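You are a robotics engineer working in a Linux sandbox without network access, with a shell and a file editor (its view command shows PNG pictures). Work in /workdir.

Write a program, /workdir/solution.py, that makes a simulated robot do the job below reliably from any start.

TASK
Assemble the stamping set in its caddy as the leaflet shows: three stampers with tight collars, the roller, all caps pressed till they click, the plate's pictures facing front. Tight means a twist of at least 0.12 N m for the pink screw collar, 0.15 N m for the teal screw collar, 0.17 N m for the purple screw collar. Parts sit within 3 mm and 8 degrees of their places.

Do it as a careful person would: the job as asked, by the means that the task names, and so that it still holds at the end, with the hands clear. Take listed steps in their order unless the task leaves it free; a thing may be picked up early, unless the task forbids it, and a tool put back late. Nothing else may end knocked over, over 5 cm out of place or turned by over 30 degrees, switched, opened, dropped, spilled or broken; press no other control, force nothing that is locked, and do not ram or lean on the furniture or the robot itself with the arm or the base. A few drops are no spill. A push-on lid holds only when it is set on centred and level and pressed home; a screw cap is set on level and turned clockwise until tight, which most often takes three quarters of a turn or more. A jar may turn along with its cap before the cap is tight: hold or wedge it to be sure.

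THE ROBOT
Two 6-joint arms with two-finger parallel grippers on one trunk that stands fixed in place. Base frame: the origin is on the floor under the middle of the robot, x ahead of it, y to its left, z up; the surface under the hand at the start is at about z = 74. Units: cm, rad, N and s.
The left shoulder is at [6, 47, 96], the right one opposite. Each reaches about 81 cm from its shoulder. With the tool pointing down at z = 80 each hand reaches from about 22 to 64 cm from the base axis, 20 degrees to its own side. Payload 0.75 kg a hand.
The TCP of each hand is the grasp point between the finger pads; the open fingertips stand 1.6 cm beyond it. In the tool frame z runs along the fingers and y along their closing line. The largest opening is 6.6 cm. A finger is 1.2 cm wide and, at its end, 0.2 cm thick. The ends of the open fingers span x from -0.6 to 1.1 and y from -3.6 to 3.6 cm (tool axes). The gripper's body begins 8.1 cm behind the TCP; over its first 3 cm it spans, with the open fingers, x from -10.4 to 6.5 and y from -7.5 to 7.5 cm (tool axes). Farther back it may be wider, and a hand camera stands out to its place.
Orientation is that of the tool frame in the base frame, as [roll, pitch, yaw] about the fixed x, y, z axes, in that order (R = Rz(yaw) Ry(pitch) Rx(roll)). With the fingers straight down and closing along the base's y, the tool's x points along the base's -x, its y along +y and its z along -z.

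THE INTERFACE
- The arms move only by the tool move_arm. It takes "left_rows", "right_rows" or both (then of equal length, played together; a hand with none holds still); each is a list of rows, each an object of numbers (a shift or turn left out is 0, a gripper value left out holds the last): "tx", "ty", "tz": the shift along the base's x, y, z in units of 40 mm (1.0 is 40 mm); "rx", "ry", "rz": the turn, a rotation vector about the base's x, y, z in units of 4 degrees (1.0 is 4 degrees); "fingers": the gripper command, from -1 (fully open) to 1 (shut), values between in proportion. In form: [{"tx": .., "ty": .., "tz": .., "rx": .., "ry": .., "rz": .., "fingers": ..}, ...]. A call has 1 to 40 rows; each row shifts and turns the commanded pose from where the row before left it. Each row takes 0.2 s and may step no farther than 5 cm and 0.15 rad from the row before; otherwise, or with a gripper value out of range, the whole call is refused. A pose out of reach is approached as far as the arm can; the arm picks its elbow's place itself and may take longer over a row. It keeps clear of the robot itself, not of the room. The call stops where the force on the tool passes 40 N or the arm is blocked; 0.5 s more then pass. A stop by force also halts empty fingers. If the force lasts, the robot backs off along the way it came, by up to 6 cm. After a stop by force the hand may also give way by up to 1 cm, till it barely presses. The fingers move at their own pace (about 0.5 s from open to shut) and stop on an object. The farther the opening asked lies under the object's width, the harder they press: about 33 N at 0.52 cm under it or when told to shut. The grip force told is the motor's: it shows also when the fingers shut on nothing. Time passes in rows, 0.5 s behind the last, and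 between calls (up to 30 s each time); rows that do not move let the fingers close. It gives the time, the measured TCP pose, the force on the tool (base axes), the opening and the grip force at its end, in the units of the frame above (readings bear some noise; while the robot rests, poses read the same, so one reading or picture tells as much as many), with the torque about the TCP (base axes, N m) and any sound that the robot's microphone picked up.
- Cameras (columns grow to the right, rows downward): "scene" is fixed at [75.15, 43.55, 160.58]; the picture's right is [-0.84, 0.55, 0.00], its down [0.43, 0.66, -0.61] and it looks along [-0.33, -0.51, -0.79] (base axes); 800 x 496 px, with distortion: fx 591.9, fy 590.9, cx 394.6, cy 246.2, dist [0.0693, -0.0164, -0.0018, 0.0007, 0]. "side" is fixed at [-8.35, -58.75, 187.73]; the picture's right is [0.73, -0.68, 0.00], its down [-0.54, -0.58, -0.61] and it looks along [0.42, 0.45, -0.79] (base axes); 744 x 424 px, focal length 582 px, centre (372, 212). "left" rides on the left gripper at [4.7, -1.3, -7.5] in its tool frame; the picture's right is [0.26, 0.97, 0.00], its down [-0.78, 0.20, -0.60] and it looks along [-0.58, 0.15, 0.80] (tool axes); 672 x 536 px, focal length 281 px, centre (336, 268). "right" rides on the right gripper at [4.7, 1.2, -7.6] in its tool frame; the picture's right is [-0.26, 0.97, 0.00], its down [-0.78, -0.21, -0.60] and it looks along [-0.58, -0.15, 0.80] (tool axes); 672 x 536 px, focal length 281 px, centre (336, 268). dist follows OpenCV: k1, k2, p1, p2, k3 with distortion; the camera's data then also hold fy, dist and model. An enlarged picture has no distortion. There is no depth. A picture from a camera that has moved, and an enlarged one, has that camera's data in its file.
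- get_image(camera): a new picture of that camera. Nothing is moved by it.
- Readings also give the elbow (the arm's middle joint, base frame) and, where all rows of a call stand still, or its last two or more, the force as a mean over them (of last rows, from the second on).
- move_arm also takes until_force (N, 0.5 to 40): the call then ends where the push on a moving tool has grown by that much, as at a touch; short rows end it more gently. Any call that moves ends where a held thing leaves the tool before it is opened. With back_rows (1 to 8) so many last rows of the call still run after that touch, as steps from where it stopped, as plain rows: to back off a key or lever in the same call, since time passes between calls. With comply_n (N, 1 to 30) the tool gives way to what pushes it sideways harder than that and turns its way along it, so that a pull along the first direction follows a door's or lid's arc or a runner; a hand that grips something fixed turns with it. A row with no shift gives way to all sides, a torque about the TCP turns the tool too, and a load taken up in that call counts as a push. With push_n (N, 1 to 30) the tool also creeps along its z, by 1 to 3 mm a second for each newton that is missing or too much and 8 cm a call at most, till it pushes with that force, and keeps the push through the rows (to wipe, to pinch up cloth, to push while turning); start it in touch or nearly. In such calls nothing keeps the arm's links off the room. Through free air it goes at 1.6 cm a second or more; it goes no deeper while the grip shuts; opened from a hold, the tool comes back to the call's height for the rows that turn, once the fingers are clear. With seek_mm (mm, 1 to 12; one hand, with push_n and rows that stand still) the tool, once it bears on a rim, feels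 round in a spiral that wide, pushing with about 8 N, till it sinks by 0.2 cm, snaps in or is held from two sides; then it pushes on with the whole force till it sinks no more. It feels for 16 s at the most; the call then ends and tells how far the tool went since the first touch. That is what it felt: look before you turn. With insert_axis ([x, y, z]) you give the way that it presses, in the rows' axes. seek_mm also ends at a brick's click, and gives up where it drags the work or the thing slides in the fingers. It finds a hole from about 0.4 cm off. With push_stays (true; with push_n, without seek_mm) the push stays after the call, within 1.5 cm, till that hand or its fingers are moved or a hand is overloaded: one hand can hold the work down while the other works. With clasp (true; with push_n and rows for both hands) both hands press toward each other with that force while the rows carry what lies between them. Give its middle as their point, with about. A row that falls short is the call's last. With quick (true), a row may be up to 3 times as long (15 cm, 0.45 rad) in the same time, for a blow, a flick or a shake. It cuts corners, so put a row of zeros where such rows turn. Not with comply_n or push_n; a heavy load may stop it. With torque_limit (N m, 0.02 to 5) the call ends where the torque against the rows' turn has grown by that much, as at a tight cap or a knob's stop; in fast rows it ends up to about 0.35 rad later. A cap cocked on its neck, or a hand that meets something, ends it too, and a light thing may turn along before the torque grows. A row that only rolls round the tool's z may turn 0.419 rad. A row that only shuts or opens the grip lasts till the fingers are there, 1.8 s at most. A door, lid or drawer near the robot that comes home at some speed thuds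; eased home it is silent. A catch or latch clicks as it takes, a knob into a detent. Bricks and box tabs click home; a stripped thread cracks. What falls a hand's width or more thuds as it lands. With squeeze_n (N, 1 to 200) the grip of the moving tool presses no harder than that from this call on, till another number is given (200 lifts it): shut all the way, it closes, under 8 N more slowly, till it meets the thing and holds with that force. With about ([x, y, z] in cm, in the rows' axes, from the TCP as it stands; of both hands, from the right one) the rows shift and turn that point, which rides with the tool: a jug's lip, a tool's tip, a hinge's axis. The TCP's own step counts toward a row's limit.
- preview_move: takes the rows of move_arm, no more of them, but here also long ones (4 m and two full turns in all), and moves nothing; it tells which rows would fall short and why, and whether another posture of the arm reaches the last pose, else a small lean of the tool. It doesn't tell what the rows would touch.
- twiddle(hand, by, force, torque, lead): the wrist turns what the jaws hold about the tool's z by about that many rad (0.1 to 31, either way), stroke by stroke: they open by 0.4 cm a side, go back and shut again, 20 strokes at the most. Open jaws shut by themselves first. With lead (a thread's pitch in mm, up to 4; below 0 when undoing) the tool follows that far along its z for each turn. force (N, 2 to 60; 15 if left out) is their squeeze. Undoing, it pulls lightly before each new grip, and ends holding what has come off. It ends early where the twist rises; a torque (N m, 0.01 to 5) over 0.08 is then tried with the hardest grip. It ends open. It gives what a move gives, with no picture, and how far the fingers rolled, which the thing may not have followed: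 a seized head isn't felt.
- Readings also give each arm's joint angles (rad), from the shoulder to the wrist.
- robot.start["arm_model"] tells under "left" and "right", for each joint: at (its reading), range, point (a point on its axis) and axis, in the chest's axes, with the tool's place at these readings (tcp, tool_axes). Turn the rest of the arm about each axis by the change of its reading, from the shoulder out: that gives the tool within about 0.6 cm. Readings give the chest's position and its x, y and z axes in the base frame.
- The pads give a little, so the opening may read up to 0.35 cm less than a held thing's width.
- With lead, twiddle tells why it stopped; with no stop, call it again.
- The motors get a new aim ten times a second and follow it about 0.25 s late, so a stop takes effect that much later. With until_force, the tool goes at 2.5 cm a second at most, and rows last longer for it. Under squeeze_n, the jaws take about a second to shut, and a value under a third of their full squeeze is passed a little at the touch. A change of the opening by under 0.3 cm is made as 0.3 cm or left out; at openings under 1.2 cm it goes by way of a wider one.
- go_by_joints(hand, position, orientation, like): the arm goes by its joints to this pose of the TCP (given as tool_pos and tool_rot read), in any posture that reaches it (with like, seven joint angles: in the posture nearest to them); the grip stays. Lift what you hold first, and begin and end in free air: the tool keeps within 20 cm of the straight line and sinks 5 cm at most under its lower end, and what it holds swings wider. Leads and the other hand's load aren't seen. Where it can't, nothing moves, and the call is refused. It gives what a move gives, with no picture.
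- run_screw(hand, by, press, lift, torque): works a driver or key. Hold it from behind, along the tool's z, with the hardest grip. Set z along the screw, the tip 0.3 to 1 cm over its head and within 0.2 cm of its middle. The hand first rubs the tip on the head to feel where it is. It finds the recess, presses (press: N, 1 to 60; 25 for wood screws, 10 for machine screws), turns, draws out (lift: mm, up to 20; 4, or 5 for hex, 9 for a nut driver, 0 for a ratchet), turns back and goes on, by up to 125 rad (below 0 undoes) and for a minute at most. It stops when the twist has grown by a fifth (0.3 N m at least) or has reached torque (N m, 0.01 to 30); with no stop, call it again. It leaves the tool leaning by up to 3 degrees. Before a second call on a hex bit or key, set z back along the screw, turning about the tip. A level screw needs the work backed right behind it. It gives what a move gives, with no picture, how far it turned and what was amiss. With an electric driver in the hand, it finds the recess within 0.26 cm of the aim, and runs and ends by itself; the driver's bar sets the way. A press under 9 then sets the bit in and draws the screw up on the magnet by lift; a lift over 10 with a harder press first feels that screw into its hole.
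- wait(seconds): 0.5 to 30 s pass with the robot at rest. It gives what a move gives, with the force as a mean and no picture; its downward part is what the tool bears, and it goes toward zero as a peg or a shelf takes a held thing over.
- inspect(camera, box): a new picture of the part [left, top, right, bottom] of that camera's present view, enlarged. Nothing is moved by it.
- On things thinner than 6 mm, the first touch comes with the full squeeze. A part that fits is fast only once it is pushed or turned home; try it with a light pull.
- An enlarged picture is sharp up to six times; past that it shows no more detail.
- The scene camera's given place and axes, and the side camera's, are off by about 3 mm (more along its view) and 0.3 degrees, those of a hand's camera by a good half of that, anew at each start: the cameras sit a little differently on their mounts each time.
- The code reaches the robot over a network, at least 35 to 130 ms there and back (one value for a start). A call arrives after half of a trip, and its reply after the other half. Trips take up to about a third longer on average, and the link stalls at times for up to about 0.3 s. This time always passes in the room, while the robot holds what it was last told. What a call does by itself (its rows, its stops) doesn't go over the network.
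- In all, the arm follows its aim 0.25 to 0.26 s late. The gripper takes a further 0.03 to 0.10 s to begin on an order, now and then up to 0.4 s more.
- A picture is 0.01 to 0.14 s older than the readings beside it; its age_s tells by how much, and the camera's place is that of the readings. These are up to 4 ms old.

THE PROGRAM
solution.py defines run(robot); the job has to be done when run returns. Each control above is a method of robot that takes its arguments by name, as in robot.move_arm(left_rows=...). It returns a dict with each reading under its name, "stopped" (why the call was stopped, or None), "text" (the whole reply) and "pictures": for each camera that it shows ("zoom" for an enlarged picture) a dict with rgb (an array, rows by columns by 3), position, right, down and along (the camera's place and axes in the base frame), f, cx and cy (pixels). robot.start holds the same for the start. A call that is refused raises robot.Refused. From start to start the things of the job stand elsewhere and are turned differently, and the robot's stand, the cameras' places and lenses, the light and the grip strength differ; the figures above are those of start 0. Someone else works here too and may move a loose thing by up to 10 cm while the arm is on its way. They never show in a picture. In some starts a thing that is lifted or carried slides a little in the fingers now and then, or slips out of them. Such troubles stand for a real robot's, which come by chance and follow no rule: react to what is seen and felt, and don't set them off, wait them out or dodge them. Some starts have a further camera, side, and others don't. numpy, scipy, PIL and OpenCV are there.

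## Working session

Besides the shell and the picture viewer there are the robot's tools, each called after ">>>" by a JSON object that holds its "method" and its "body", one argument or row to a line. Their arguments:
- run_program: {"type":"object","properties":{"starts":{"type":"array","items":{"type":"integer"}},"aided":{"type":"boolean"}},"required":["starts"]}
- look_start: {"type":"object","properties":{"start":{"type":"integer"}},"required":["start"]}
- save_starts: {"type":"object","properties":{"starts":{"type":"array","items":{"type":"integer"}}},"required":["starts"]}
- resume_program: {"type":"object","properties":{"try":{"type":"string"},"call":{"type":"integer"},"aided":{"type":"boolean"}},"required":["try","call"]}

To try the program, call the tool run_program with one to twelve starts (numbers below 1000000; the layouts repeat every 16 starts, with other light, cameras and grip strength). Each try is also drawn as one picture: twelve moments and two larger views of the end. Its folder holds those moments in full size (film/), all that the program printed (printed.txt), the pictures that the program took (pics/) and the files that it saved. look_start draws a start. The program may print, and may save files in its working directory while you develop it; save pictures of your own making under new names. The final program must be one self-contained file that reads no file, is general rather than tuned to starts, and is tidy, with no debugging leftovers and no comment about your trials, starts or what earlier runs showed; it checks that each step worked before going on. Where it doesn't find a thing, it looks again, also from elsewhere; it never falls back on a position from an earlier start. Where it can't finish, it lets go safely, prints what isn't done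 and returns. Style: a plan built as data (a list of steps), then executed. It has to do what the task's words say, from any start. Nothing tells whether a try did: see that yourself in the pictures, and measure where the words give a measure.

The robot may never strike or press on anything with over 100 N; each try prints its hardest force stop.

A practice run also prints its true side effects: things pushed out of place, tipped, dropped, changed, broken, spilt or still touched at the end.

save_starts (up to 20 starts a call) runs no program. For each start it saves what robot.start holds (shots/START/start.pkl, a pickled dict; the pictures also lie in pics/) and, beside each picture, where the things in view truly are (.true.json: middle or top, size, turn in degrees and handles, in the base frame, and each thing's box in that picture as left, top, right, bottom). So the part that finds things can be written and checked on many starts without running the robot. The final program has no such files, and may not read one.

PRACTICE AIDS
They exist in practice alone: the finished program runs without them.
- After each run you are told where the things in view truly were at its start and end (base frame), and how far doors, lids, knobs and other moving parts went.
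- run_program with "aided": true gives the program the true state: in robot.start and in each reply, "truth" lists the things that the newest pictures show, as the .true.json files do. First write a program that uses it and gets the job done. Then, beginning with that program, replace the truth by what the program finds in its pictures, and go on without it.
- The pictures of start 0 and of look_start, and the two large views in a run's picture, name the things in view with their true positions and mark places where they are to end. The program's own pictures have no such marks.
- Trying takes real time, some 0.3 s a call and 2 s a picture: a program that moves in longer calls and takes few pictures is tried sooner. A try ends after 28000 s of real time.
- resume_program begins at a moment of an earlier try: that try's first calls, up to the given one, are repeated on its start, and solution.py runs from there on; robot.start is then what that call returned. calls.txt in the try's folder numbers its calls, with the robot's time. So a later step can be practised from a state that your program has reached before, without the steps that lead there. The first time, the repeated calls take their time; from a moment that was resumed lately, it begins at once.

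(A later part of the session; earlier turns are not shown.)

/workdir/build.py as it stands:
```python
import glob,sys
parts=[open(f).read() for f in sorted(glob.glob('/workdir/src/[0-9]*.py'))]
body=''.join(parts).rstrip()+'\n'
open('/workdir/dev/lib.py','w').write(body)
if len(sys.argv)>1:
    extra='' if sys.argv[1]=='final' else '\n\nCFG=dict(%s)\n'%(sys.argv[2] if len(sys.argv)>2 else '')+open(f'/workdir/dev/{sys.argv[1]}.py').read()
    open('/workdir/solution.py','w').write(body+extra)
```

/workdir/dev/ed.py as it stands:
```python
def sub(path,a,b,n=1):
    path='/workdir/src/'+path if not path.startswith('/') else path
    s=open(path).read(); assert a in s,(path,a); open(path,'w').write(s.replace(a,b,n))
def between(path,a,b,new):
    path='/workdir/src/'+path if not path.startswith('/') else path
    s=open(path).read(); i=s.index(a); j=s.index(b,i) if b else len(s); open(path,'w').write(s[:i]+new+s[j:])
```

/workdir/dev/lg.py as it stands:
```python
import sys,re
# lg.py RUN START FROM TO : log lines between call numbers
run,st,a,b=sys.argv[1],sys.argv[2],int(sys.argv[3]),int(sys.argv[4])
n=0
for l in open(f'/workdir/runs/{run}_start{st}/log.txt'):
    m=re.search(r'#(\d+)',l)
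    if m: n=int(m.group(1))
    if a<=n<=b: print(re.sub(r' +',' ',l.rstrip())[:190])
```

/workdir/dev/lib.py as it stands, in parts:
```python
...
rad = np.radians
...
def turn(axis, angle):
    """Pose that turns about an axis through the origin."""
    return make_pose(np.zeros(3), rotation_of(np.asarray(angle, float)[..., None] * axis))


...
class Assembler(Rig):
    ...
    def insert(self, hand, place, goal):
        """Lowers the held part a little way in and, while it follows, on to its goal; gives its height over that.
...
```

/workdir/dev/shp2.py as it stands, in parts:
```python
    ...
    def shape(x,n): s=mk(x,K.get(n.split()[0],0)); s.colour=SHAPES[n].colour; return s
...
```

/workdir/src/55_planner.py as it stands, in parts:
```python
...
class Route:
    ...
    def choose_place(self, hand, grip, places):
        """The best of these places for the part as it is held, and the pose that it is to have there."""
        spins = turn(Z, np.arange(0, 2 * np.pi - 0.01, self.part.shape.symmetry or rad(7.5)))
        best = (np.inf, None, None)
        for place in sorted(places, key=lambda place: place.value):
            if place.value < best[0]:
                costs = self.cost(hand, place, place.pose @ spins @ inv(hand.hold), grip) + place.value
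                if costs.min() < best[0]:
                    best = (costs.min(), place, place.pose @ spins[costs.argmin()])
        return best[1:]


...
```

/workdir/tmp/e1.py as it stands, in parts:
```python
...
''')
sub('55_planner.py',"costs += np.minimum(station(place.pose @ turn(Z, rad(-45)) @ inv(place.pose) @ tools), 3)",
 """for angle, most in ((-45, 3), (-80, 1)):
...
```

```bash
cd /workdir; python dev/lg.py 031 12 60 330 | head -60
```

```text
STEP 1 put teal barrel #61 t69
 grasp left tilt 48 az -25 camz -0.7 q [-0.7 1.22 0.71 0.49 0.42 -1.07] h1.3 skew 21 rise 3.4 66 9.6s
 #67 look left: not registered
 #67 locate s0.77 [66.04 3.03 75.61] err [ 0.02 -0.14 0.01] tilt 88/87
 grasp left tilt 48 az -25 camz -0.7 q [-0.7 1.22 0.71 0.49 0.42 -1.07] h1.3 skew 21 rise 3.4 66 0.8s
 #71 look left: not registered
 #71 locate s0.77 [66.05 3.04 75.58] err [ 0.03 -0.13 -0.02] tilt 88/87
 #77 look left: not registered
 #77 held s0.78 sup0.66 w3.19 foot [ 1.45 -0.3 0.7 ] err [ 0.26 -0.18 -0.11] tilt 86/87
 #79 look left: not registered
 #79 held s0.86 sup0.83 w3.08 foot [ 1.64 -0.21 0.78] err [ 0.35 -0.15 -0.06] tilt 83/85
 place NONE
 #84 look left: not registered
 #84 held s0.81 sup0.81 w3.08 foot [ 1.64 -0.2 0.78] err [ 0.32 -0.14 -0.1 ] tilt 82/84
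 #87 look left: not registered
 #87 held s0.81 sup0.80 w3.08 foot [ 1.65 -0.19 0.79] err [ 0.29 -0.21 -0.1 ] tilt 82/84
 #87 insert from [0.09 0.09 0.41] [ 0.7 -0.2 -0.3] true [-0.2 0.28 0.52]
 #88 INS teal barrel rest -0.12 F [-11. 10. 6.] | -2 d-2,5
 grasp left tilt 48 az -30 camz -0.7 q [-0.68 1.21 0.72 0.32 0.38 -0.7 ] h1.3 skew 22 rise 3.8 66 0.8s
 #97 look left: not registered
 #97 locate s0.77 [65.98 2.82 75.52] err [ 0.06 -0.15 -0.08] tilt 87/87
 grasp left tilt 48 az -25 camz -0.7 q [-0.7 1.21 0.72 0.5 0.42 -0.94] h1.2 skew 19 rise 3.5 66 0.8s
 #101 look left: not registered
 #101 locate s0.77 [66.03 2.84 75.51] err [ 0.11 -0.14 -0.09] tilt 87/87
 #107 look left: not registered
 #107 held s0.73 sup0.59 w3.29 foot [ 1.23 -0.25 0.58] err [ 0.39 -0.17 -0.14] tilt 86/88
 #109 look left: not registered
 #109 held s0.69 sup0.54 w3.00 foot [ 1.56 -0.17 0.34] slide 0.4 err [ 0.13 -0.11 0.01] tilt 81/80
 place NONE
 #114 look left: not registered
 #114 held s0.67 sup0.58 w3.00 foot [ 1.58 -0.15 0.35] slide 0.4 err [ 0.15 -0.15 0.09] tilt 80/79
 #117 look left: not registered
 #117 held s0.68 sup0.51 w3.00 foot [ 1.58 -0.14 0.35] slide 0.4 err [ 0.09 -0.13 0.01] tilt 81/80
 #117 insert from [ 0.03 -0.03 0.38] [ 0.1 -0.2 -0.5] true [-0.06 0.08 0.38]
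 #118 INS teal barrel rest 0.30 F [ 4. -4. 5.] | 40 d31,-2
 grasp left tilt 48 az -25 camz -0.7 q [-0.7 1.21 0.72 0.5 0.42 -0.94] h1.0 skew 8 rise 4.0 66 0.9s
 #127 look left: not registered
 #127 locate s0.77 [66.07 2.88 75.51] err [ 0.25 -0.2 -0.09] tilt 87/87
 grasp left tilt 48 az -25 camz -0.7 q [-0.7 1.21 0.74 0.51 0.41 -0.81] h1.2 skew 15 rise 3.5 66 0.8s
 #131 look left: not registered
 #131 locate s0.77 [66.07 2.9 75.52] err [ 0.25 -0.18 -0.08] tilt 87/87
 #137 look left: not registered
 #137 held s0.68 sup0.52 w3.36 foot [ 1.49 -0.18 0.77] err [ 0.43 -0.22 -0.11] tilt 86/87
 #139 look left: not registered
 #139 held s0.84 sup0.83 w3.36 foot [ 1.49 -0.18 0.77] err [ 0.42 -0.25 -0.15] tilt 86/88
 place rest [43. 26.98 76.29] up [-0.86 -0.5 0.05] v12.2 left tilt 47 az -169 camz -0.7 q [-0.34 1. 1.13 -0.36 1.74 2.49]
 #144 look left: not registered
 #144 held s0.62 sup0.83 w3.36 foot [ 1.59 -0.23 0.41] slide 0.4 err [ 0. -0.09 0. ] tilt 88/89
 #147 look left: not registered
 #147 held s0.73 sup0.81 w3.36 foot [ 1.57 -0.23 0.39] slide 0.4 err [-0. -0.09 0.06] tilt 87/88
 #147 insert from [0.07 0.1 0.65] [-0.1 -0.4 0. ] true [0.07 0.19 0.57]
 #148 INS teal barrel rest 0.00 F [-7. 4. 5.] | 10 d12,9
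 #151 MOVED teal jelly [34.7, 23.2, 76.0] 0 -> [36.8, 18.0, 76.0] 0
 grasp left tilt 35 az 30 camz 0.6 q [-0.9 0.52 2.06 1.02 0.71 0.85] h4.4 rise 3.3 66 0.2s
 #157 locate s0.93 [40.92 25.85 76.52] err [ 0.1 -0.02 0.12] tilt 86/87
 grasp left tilt 33 az 30 camz 0.6 q [-0.88 0.51 2.06 1. 0.7 0.89] h4.4 rise 3.3 66 0.2s
 #163 look left: not registered
 #163 locate s0.93 [40.85 25.83 76.56] err [ 0.03 -0.04 0.16] tilt 86/87
 #167 down [ 0.15 -0.24 0.03] [-0.89 0.52 2.05 0.98 0.7 0.91] F [-3.5 3.4 3. ]
 #169 look left: not registered
```

```bash
cd /workdir; python - <<'E'
import sys; sys.path.insert(0,'dev')
from ed import *
sub('55_planner.py','''        spins = turn(Z, np.arange(0, 2 * np.pi - 0.01, self.part.shape.symmetry or rad(7.5)))
        best = (np.inf, None, None)
        for place in sorted(places, key=lambda place: place.value):
            if place.value < best[0]:
''','''        shape, best = self.part.shape, (np.inf, None, None)
        for place in sorted(places, key=lambda place: place.value):
            if place.value < best[0]:
                keyed = shape.symmetry and (place.entry or shape.kind == 'plate')
                spins = turn(Z, np.arange(0, 2 * np.pi - 0.01, shape.symmetry if keyed else rad(7.5)))
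''')
E
python build.py rec "troubles=2,state='/workdir/runs/026_start36/state1_61.pkl',last=1,skip=[0,2]"
```

```text
(no output)
```

>>> {"method": "resume_program", "body": {
  "try": "026_start36",
  "call": 61,
  "aided": true
}}

```text
start 36: the program ran to its end; ended at 150 s after 48 calls; force stops 0; side effects: none; picture: runs/032_start36/film.png
truly, at the start (base frame, cm): pink stamper barrel middle [57.8, 14.1, 77.4], turned 91.0 degrees; small jelly head middle [53.3, 21.9, 76.0], turned -150.0 degrees; teal stamper barrel middle [63.1, -9.4, 77.4], turned 105.0 degrees; medium jelly head middle [47.3, 23.3, 76.0], turned 104.0 degrees; purple stamper barrel middle [36.2, 28.4, 77.4], turned 137.0 degrees; large jelly head middle [36.0, 21.0, 76.0], turned -167.0 degrees; roller handle middle [71.6, -29.0, 79.8], turned -120.0 degrees; refill roll middle [53.0, -31.1, 77.2], turned 72.0 degrees; winter picture plate middle [37.4, -11.5, 77.8], turned -90.0 degrees; pink screw collar middle [59.2, -19.7, 75.6], turned 77.0 degrees; pink dust cap middle [37.3, -29.5, 75.8], turned -90.0 degrees; teal screw collar middle [44.5, -29.5, 75.6], turned -90.0 degrees; teal dust cap middle [37.3, 1.0, 75.8], turned -90.0 degrees; purple screw collar middle [46.1, -20.7, 75.6], turned -94.0 degrees; purple dust cap middle [37.7, 10.0, 75.8], turned -90.0 degrees; yellow end cap middle [51.7, -21.2, 75.4], turned -90.0 degrees
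truly, at the end (base frame, cm): pink stamper barrel middle [57.8, 14.1, 77.4], turned 91.0 degrees; small jelly head middle [53.3, 21.9, 76.0], turned -150.0 degrees; teal stamper barrel middle [51.6, 1.9, 78.2], turned 150.0 degrees; medium jelly head middle [47.3, 23.3, 76.0], turned 104.0 degrees; purple stamper barrel middle [36.2, 28.4, 77.4], turned 137.0 degrees; large jelly head middle [36.0, 21.0, 76.0], turned -166.0 degrees; roller handle middle [71.6, -29.0, 79.8], turned -120.0 degrees; refill roll middle [53.0, -31.1, 77.2], turned 72.0 degrees; winter picture plate middle [37.4, -11.5, 77.8], turned -90.0 degrees; pink screw collar middle [59.2, -19.7, 75.6], turned 77.0 degrees; pink dust cap middle [37.3, -29.5, 75.8], turned -90.0 degrees; teal screw collar middle [44.5, -29.5, 75.6], turned -90.0 degrees; teal dust cap middle [37.3, 1.0, 75.8], turned -90.0 degrees; purple screw collar middle [46.1, -20.7, 75.6], turned -94.0 degrees; purple dust cap middle [37.7, 10.0, 75.8], turned -90.0 degrees; yellow end cap middle [51.7, -21.2, 75.4], turned -90.0 degrees
not parked right
done 3 of 24 calls 109 real 41 []
```

```bash
cd /workdir; python dev/lg.py 032 36 60 330 | head -50; python build.py rec "troubles=3,state='/workdir/runs/027_start52/state10_819.pkl',last=3,tumbled=['pink collar']"
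```

```text
STEP 1 put teal barrel #61 t70
 grasp right tilt 38 az -5 camz 0.6 q [ 0.65 1.17 0.74 -0.55 0.82 -1.64] h3.9 skew 25 rise 3.4 66 10.5s
 #67 locate s0.79 [62.89 -9.21 77.24] err [ 0. 0.09 -0.16] tilt 1/0 dyaw 2
 grasp right tilt 37 az 34 camz -0.6 q [ 0.56 0.99 0.97 0.08 0.54 -0. ] h4.4 rise 2.3 66 0.1s
 #73 locate s0.80 [63.11 -9.18 77.32] err [ 0.22 0.12 -0.08] tilt 2/0 dyaw 0
 grasp right tilt 36 az 30 camz -0.6 q [ 0.57 1. 0.93 -0. 0.58 0.1 ] h4.4 rise 2.3 66 0.1s
 #77 look right: not registered
 #77 locate s0.80 [63.09 -9.18 77.4 ] err [ 0.2 0.12 -0. ] tilt 1/0 dyaw 1
 #85 held s0.78 sup0.64 w3.31 foot [ 3.16 -0.01 4.37] err [0.13 0.04 0.06] tilt 2/0 dyaw 2
 #87 look right: not registered
 #87 held s0.77 sup0.64 w3.31 foot [ 3.16 -0. 4.35] err [0.18 0.02 0.13] tilt 2/0 dyaw 2
 place seat right tilt 37 az 72 camz -0.6 q [ 0.71 0.96 1. 0.57 0.67 -0.9 ]
 #92 held s0.68 sup0.51 w3.31 foot [3.19 0.01 4.34] err [0.08 0.07 0.09] tilt 1/1 dyaw 2
 #101 held s0.70 sup0.59 w3.31 foot [3.19 0.01 4.35] err [0.08 0.04 0.08] tilt 0/2 dyaw 2
 #101 insert from [-0.01 0.06 1.98] [0.4 0. 0.4] true [-0.09 0.01 1.9 ]
 #104 INS teal barrel seat 0.16 F [-6. -7. 5.] | 22 d1,5 | 6 d6,6 | 26 d5,9
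 #109 measure_seated teal barrel s0.66 sup0.59 moved [0.02 0.03 0.03] err [0.05 0.08 0.03] tilt 2/0 dyaw 1
 => truth [51.6, 1.9, 78.2] tilt 0 yaw 150.0 off seat [ 0.01 0.01 -0. ]
```

>>> {"method": "resume_program", "body": {
  "try": "027_start52",
  "call": 819,
  "aided": true
}}

```text
start 52: the program ran to its end; ended at 1667 s after 261 calls; force stops 0; side effects: none; picture: runs/033_start52/film.png
truly, at the start (base frame, cm): pink stamper barrel middle [57.8, 14.1, 77.4], turned 91.0 degrees; small jelly head middle [53.3, 21.9, 76.0], turned -150.0 degrees; teal stamper barrel middle [63.1, -9.4, 77.4], turned 105.0 degrees; medium jelly head middle [47.3, 23.3, 76.0], turned 104.0 degrees; purple stamper barrel middle [36.2, 28.4, 77.4], turned 137.0 degrees; large jelly head middle [36.0, 21.0, 76.0], turned -167.0 degrees; roller handle middle [71.6, -29.0, 79.8], turned -120.0 degrees; refill roll middle [53.0, -31.1, 77.2], turned 72.0 degrees; winter picture plate middle [37.4, -11.5, 77.8], turned -90.0 degrees; pink screw collar middle [59.2, -19.7, 75.6], turned 77.0 degrees; pink dust cap middle [37.3, -29.5, 75.8], turned -90.0 degrees; teal screw collar middle [44.5, -29.5, 75.6], turned -90.0 degrees; teal dust cap middle [37.3, 1.0, 75.8], turned -90.0 degrees; purple screw collar middle [46.1, -20.7, 75.6], turned -94.0 degrees; purple dust cap middle [37.7, 10.0, 75.8], turned -90.0 degrees; yellow end cap middle [51.7, -21.2, 75.4], turned -90.0 degrees
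truly, at the end (base frame, cm): pink stamper barrel middle [51.6, 8.4, 78.2], turned 85.0 degrees; small jelly head middle [51.6, 8.4, 81.3], turned -131.0 degrees; teal stamper barrel middle [51.6, 2.0, 78.2], turned 147.0 degrees; medium jelly head middle [51.6, 2.0, 81.2], turned 130.0 degrees; purple stamper barrel middle [51.5, -5.2, 78.2], turned 88.0 degrees; large jelly head middle [51.5, -5.2, 81.2], turned 125.0 degrees; roller handle middle [71.6, -29.0, 79.8], turned -120.0 degrees; refill roll middle [53.0, -31.1, 77.2], turned 72.0 degrees; winter picture plate middle [37.5, -11.5, 77.8], turned -90.0 degrees; pink screw collar middle [51.6, 8.4, 80.8], turned 178.0 degrees; pink dust cap middle [37.3, -29.5, 75.8], turned -90.0 degrees; teal screw collar middle [51.6, 2.0, 80.8], turned 36.0 degrees; teal dust cap middle [37.3, 1.0, 75.8], turned -90.0 degrees; purple screw collar middle [51.5, -5.2, 80.8], turned -12.0 degrees; purple dust cap middle [37.7, 10.0, 75.8], turned -90.0 degrees; yellow end cap middle [51.7, -21.2, 75.4], turned -90.0 degrees
not parked left
done 12 of 24 calls 1080 real 264 []
```

```bash
cd /workdir; python dev/lg.py 033 52 800 1330 | head -90
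```

```text
STEP 10 put pink collar #819 t1241
 grasp left tilt 7 az 129 camz -0.0 q [-1.08 1.15 0.64 -0.12 1.44 1.84] h1.1 rise 2.2 1 0.4s
 restate True left [ 1. 11. -25. -4. 19. -2.] -> [ 2. 12. -16. -6. 3. 1.]
 #825 look left: not registered
 #825 locate s0.84 [32.06 -4.73 74.88] err [ 0.01 -0.43 0.08] tilt 176/180
 grasp left tilt 33 az -30 camz -0.5 q [-1.21 0.77 1.53 0.69 0.5 -1.24] h0.6 rise 2.3 66 17.3s
 #831 look left: not registered
 #831 locate s0.84 [32.01 -4.78 75.18] err [-0.03 -0.48 0.38] tilt 179/180
 grasp left tilt 46 az -149 camz -0.7 q [-0.82 1.17 0.79 -0.89 1.42 2.11] h0.6 rise 2.2 66 0.2s
 grasp left tilt 46 az -149 camz -0.7 q [-0.82 1.17 0.79 -0.89 1.42 2.11] h0.6 rise 2.2 66 0.2s
 #837 look left: not registered
 #837 locate s0.84 [32.06 -4.59 75. ] err [ 0.01 -0.29 0.2 ] tilt 179/180
 grasp left tilt 46 az -146 camz -0.7 q [-0.82 1.12 0.89 -0.91 1.34 2.13] h0.6 rise 2.2 66 0.2s
 #843 look left: not registered
 #843 locate s0.84 [32.1 -4.57 75.06] err [ 0.05 -0.28 0.26] tilt 179/180
 land 2 [ 0.1 -0.21 0.24] trim [ 2. -2. -0. 0. 2. 1.]
 #851 look left: not registered
 #851 held s0.77 sup0.73 w3.13 foot [ 0.1 -0.04 0.77] err [-0.06 -0.21 0.26] tilt 178/180
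 #853 look left: not registered
 #853 held s0.92 sup0.94 w3.13 foot [0.11 0.01 0.77] err [ 0. -0.25 0.22] tilt 179/179
 place rest [45.4 19.03 76.42] up [0.5 0.87 0. ] v12.7 left tilt 44 az 60 camz 0.7 q [-0.87 0.89 1.35 0.64 1.3 0.96]
 #858 look left: not registered
 #858 held s0.94 sup0.96 w3.13 foot [0.13 0.02 0.76] err [ 0.03 -0.46 0. ] tilt 90/90
 land 1 [ 0.12 -0.12 -0. ] trim [ 1. -1. -0. 0. 1. 0.]
 #861 look left: not registered
 #861 held s0.92 sup0.94 w3.13 foot [0.14 0.03 0.75] err [ 0.08 -0.41 0.07] tilt 91/90
 #861 insert from [ 0.13 -0.13 0.46] [-0.6 0.2 -0.1] true [0.05 0.28 0.38]
 #862 INS pink collar rest 0.01 F [-6. 6. 4.] | 11 d8,3
 grasp left tilt 45 az -120 camz 0.7 q [-0.25 0.85 1.46 -0.91 1.2 -0.75] h0.9 rise 3.2 66 0.3s
 #871 look left: not registered
 #871 locate s0.93 [45.88 20.29 76.39] err [ 0.04 0.09 -0.01] tilt 89/90
 grasp left tilt 44 az -118 camz 0.7 q [-0.24 0.83 1.49 -0.92 1.18 -0.76] h0.9 rise 3.2 66 0.3s
 #877 look left: not registered
 #877 locate s0.93 [45.88 20.26 76.39] err [ 0.04 0.06 -0.01] tilt 89/90
 land 2 [ 0.22 -0.14 -0.04] trim [ 1. -1. -4. 3. 4. -3.]
 #885 look left: not registered
 #885 held s0.97 sup0.96 w3.13 foot [1.2 0.03 1.53] err [ 0.01 0.01 -0.02] tilt 90/90
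 #887 look left: not registered
 #887 held s0.93 sup0.88 w3.13 foot [1.21 0.02 1.54] err [ 0.07 0.08 -0.05] tilt 91/90
 place seat left tilt 46 az -69 camz -0.7 q [-0.52 0.68 1.58 -1.3 0.48 1.75]
 #892 held s0.96 sup0.96 w3.13 foot [1.2 0.04 1.65] err [-0.02 -0.1 0.06] tilt 2/0
 #892 stray pink barrel s0.74 sup0.77 moved [0.03 0. 0.02] err [ 0.07 -0.1 0.02] tilt 0/0 dyaw -0
 #901 held s0.92 sup0.96 w3.13 foot [1.2 0.05 1.65] err [ 0.05 -0.05 0.02] tilt 1/1
 #901 stray pink barrel s0.78 sup0.87 moved [ 0.02 -0.02 0.04] err [ 0.07 -0.18 0.04] tilt 2/0 dyaw -0
 #910 held s0.94 sup0.98 w3.13 foot [1.2 0.04 1.66] err [ 0.05 -0.06 0.06] tilt 0/2
 #910 stray pink barrel s0.71 sup0.74 moved [0.04 0.01 0.02] err [ 0.06 -0.12 0.02] tilt 1/0 dyaw -0
 land 4 [-0.15 -0.15 0.04] trim [ 3. -2. 2. 9. 2. -13.]
 #919 held s0.92 sup0.96 w3.13 foot [1.2 0.04 1.66] err [-0.04 -0.06 -0.02] tilt 0/2
 #919 stray pink barrel s0.71 sup0.77 moved [ 0.01 -0.02 0.04] err [ 0.07 -0.18 0.03] tilt 1/0 dyaw -0
 #926 held s0.94 sup0.94 w3.13 foot [1.2 0.03 1.66] err [ 0.04 -0.12 0. ] tilt 0/1
 #926 stray pink barrel s0.74 sup0.77 moved [ 0.01 -0.02 0.04] err [ 0.07 -0.18 0.04] tilt 2/0 dyaw -0
 #926 insert from [ 0.02 -0.03 1.35] [ 0.1 0.3 -0. ] true [-0.03 0.1 1.35]
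 #928 INS pink collar seat 0.04 F [-11. 5. 3.] | 14 d-3,-10 tw22 | 14 d0,18 tw15
 #934 measure_seated pink collar s0.51 sup0.34 moved [ 0.02 0.06 -0. ] err [ 0.05 -0.02 -0.05] tilt 1/0
 => truth [51.6, 8.4, 81.4] tilt 0 yaw -152.0 off seat [-0.03 0.1 0.05]
STEP 11 tighten pink collar #934 t1443
 #943 stray pink collar s0.88 sup0.87 moved [0.1 0.01 0.04] err [ 0.14 -0.08 -0.01] tilt 1/0
 #951 stroke 120 w3.16 -0.03 0.05 -0.01
 #961 stroke 225 w3.13 -0.02 -0.02 0.03
 #971 stroke 330 w3.19 -0.02 0.00 -0.03
 #981 stroke 435 w3.13 -0.04 -0.01 -0.01
 #991 stroke 540 w3.19 -0.04 0.01 0.02
 #1001 stroke 645 w3.13 -0.01 0.05 0.02
 #1011 stroke 750 w3.19 -0.01 0.02 -0.01
 #1023 stroke 855 w3.13 0.01 0.01 -0.04 0.04 0.03
 #1037 stroke 960 w3.19 -0.01 -0.06 -0.04 -0.01 -0.00 -0.00 -0.01
 #1054 stroke 1065 w3.10 0.05 -0.03 -0.02 0.00 -0.01 -0.01 -0.01 0.02 0.05 -0.01
 #1075 stroke 1157 w3.10 -0.06 -0.06 -0.04 -0.01 -0.03 -0.02 -0.02 -0.02 -0.00 0.11 0.13 0.11 0.36 0.43 TIGHT
 #1080 measure_seated pink collar s0.78 sup0.77 moved [ 0.03 -0.02 0. ] err [ 0.06 -0.11 0. ] tilt 0/0
 => truth [51.6, 8.4, 80.8] tilt 0 yaw 178.0 off seat [-0.03 0.1 -0. ]
```

```bash
cd /workdir; python build.py rec "troubles=8"
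```

```text
(no output)
```

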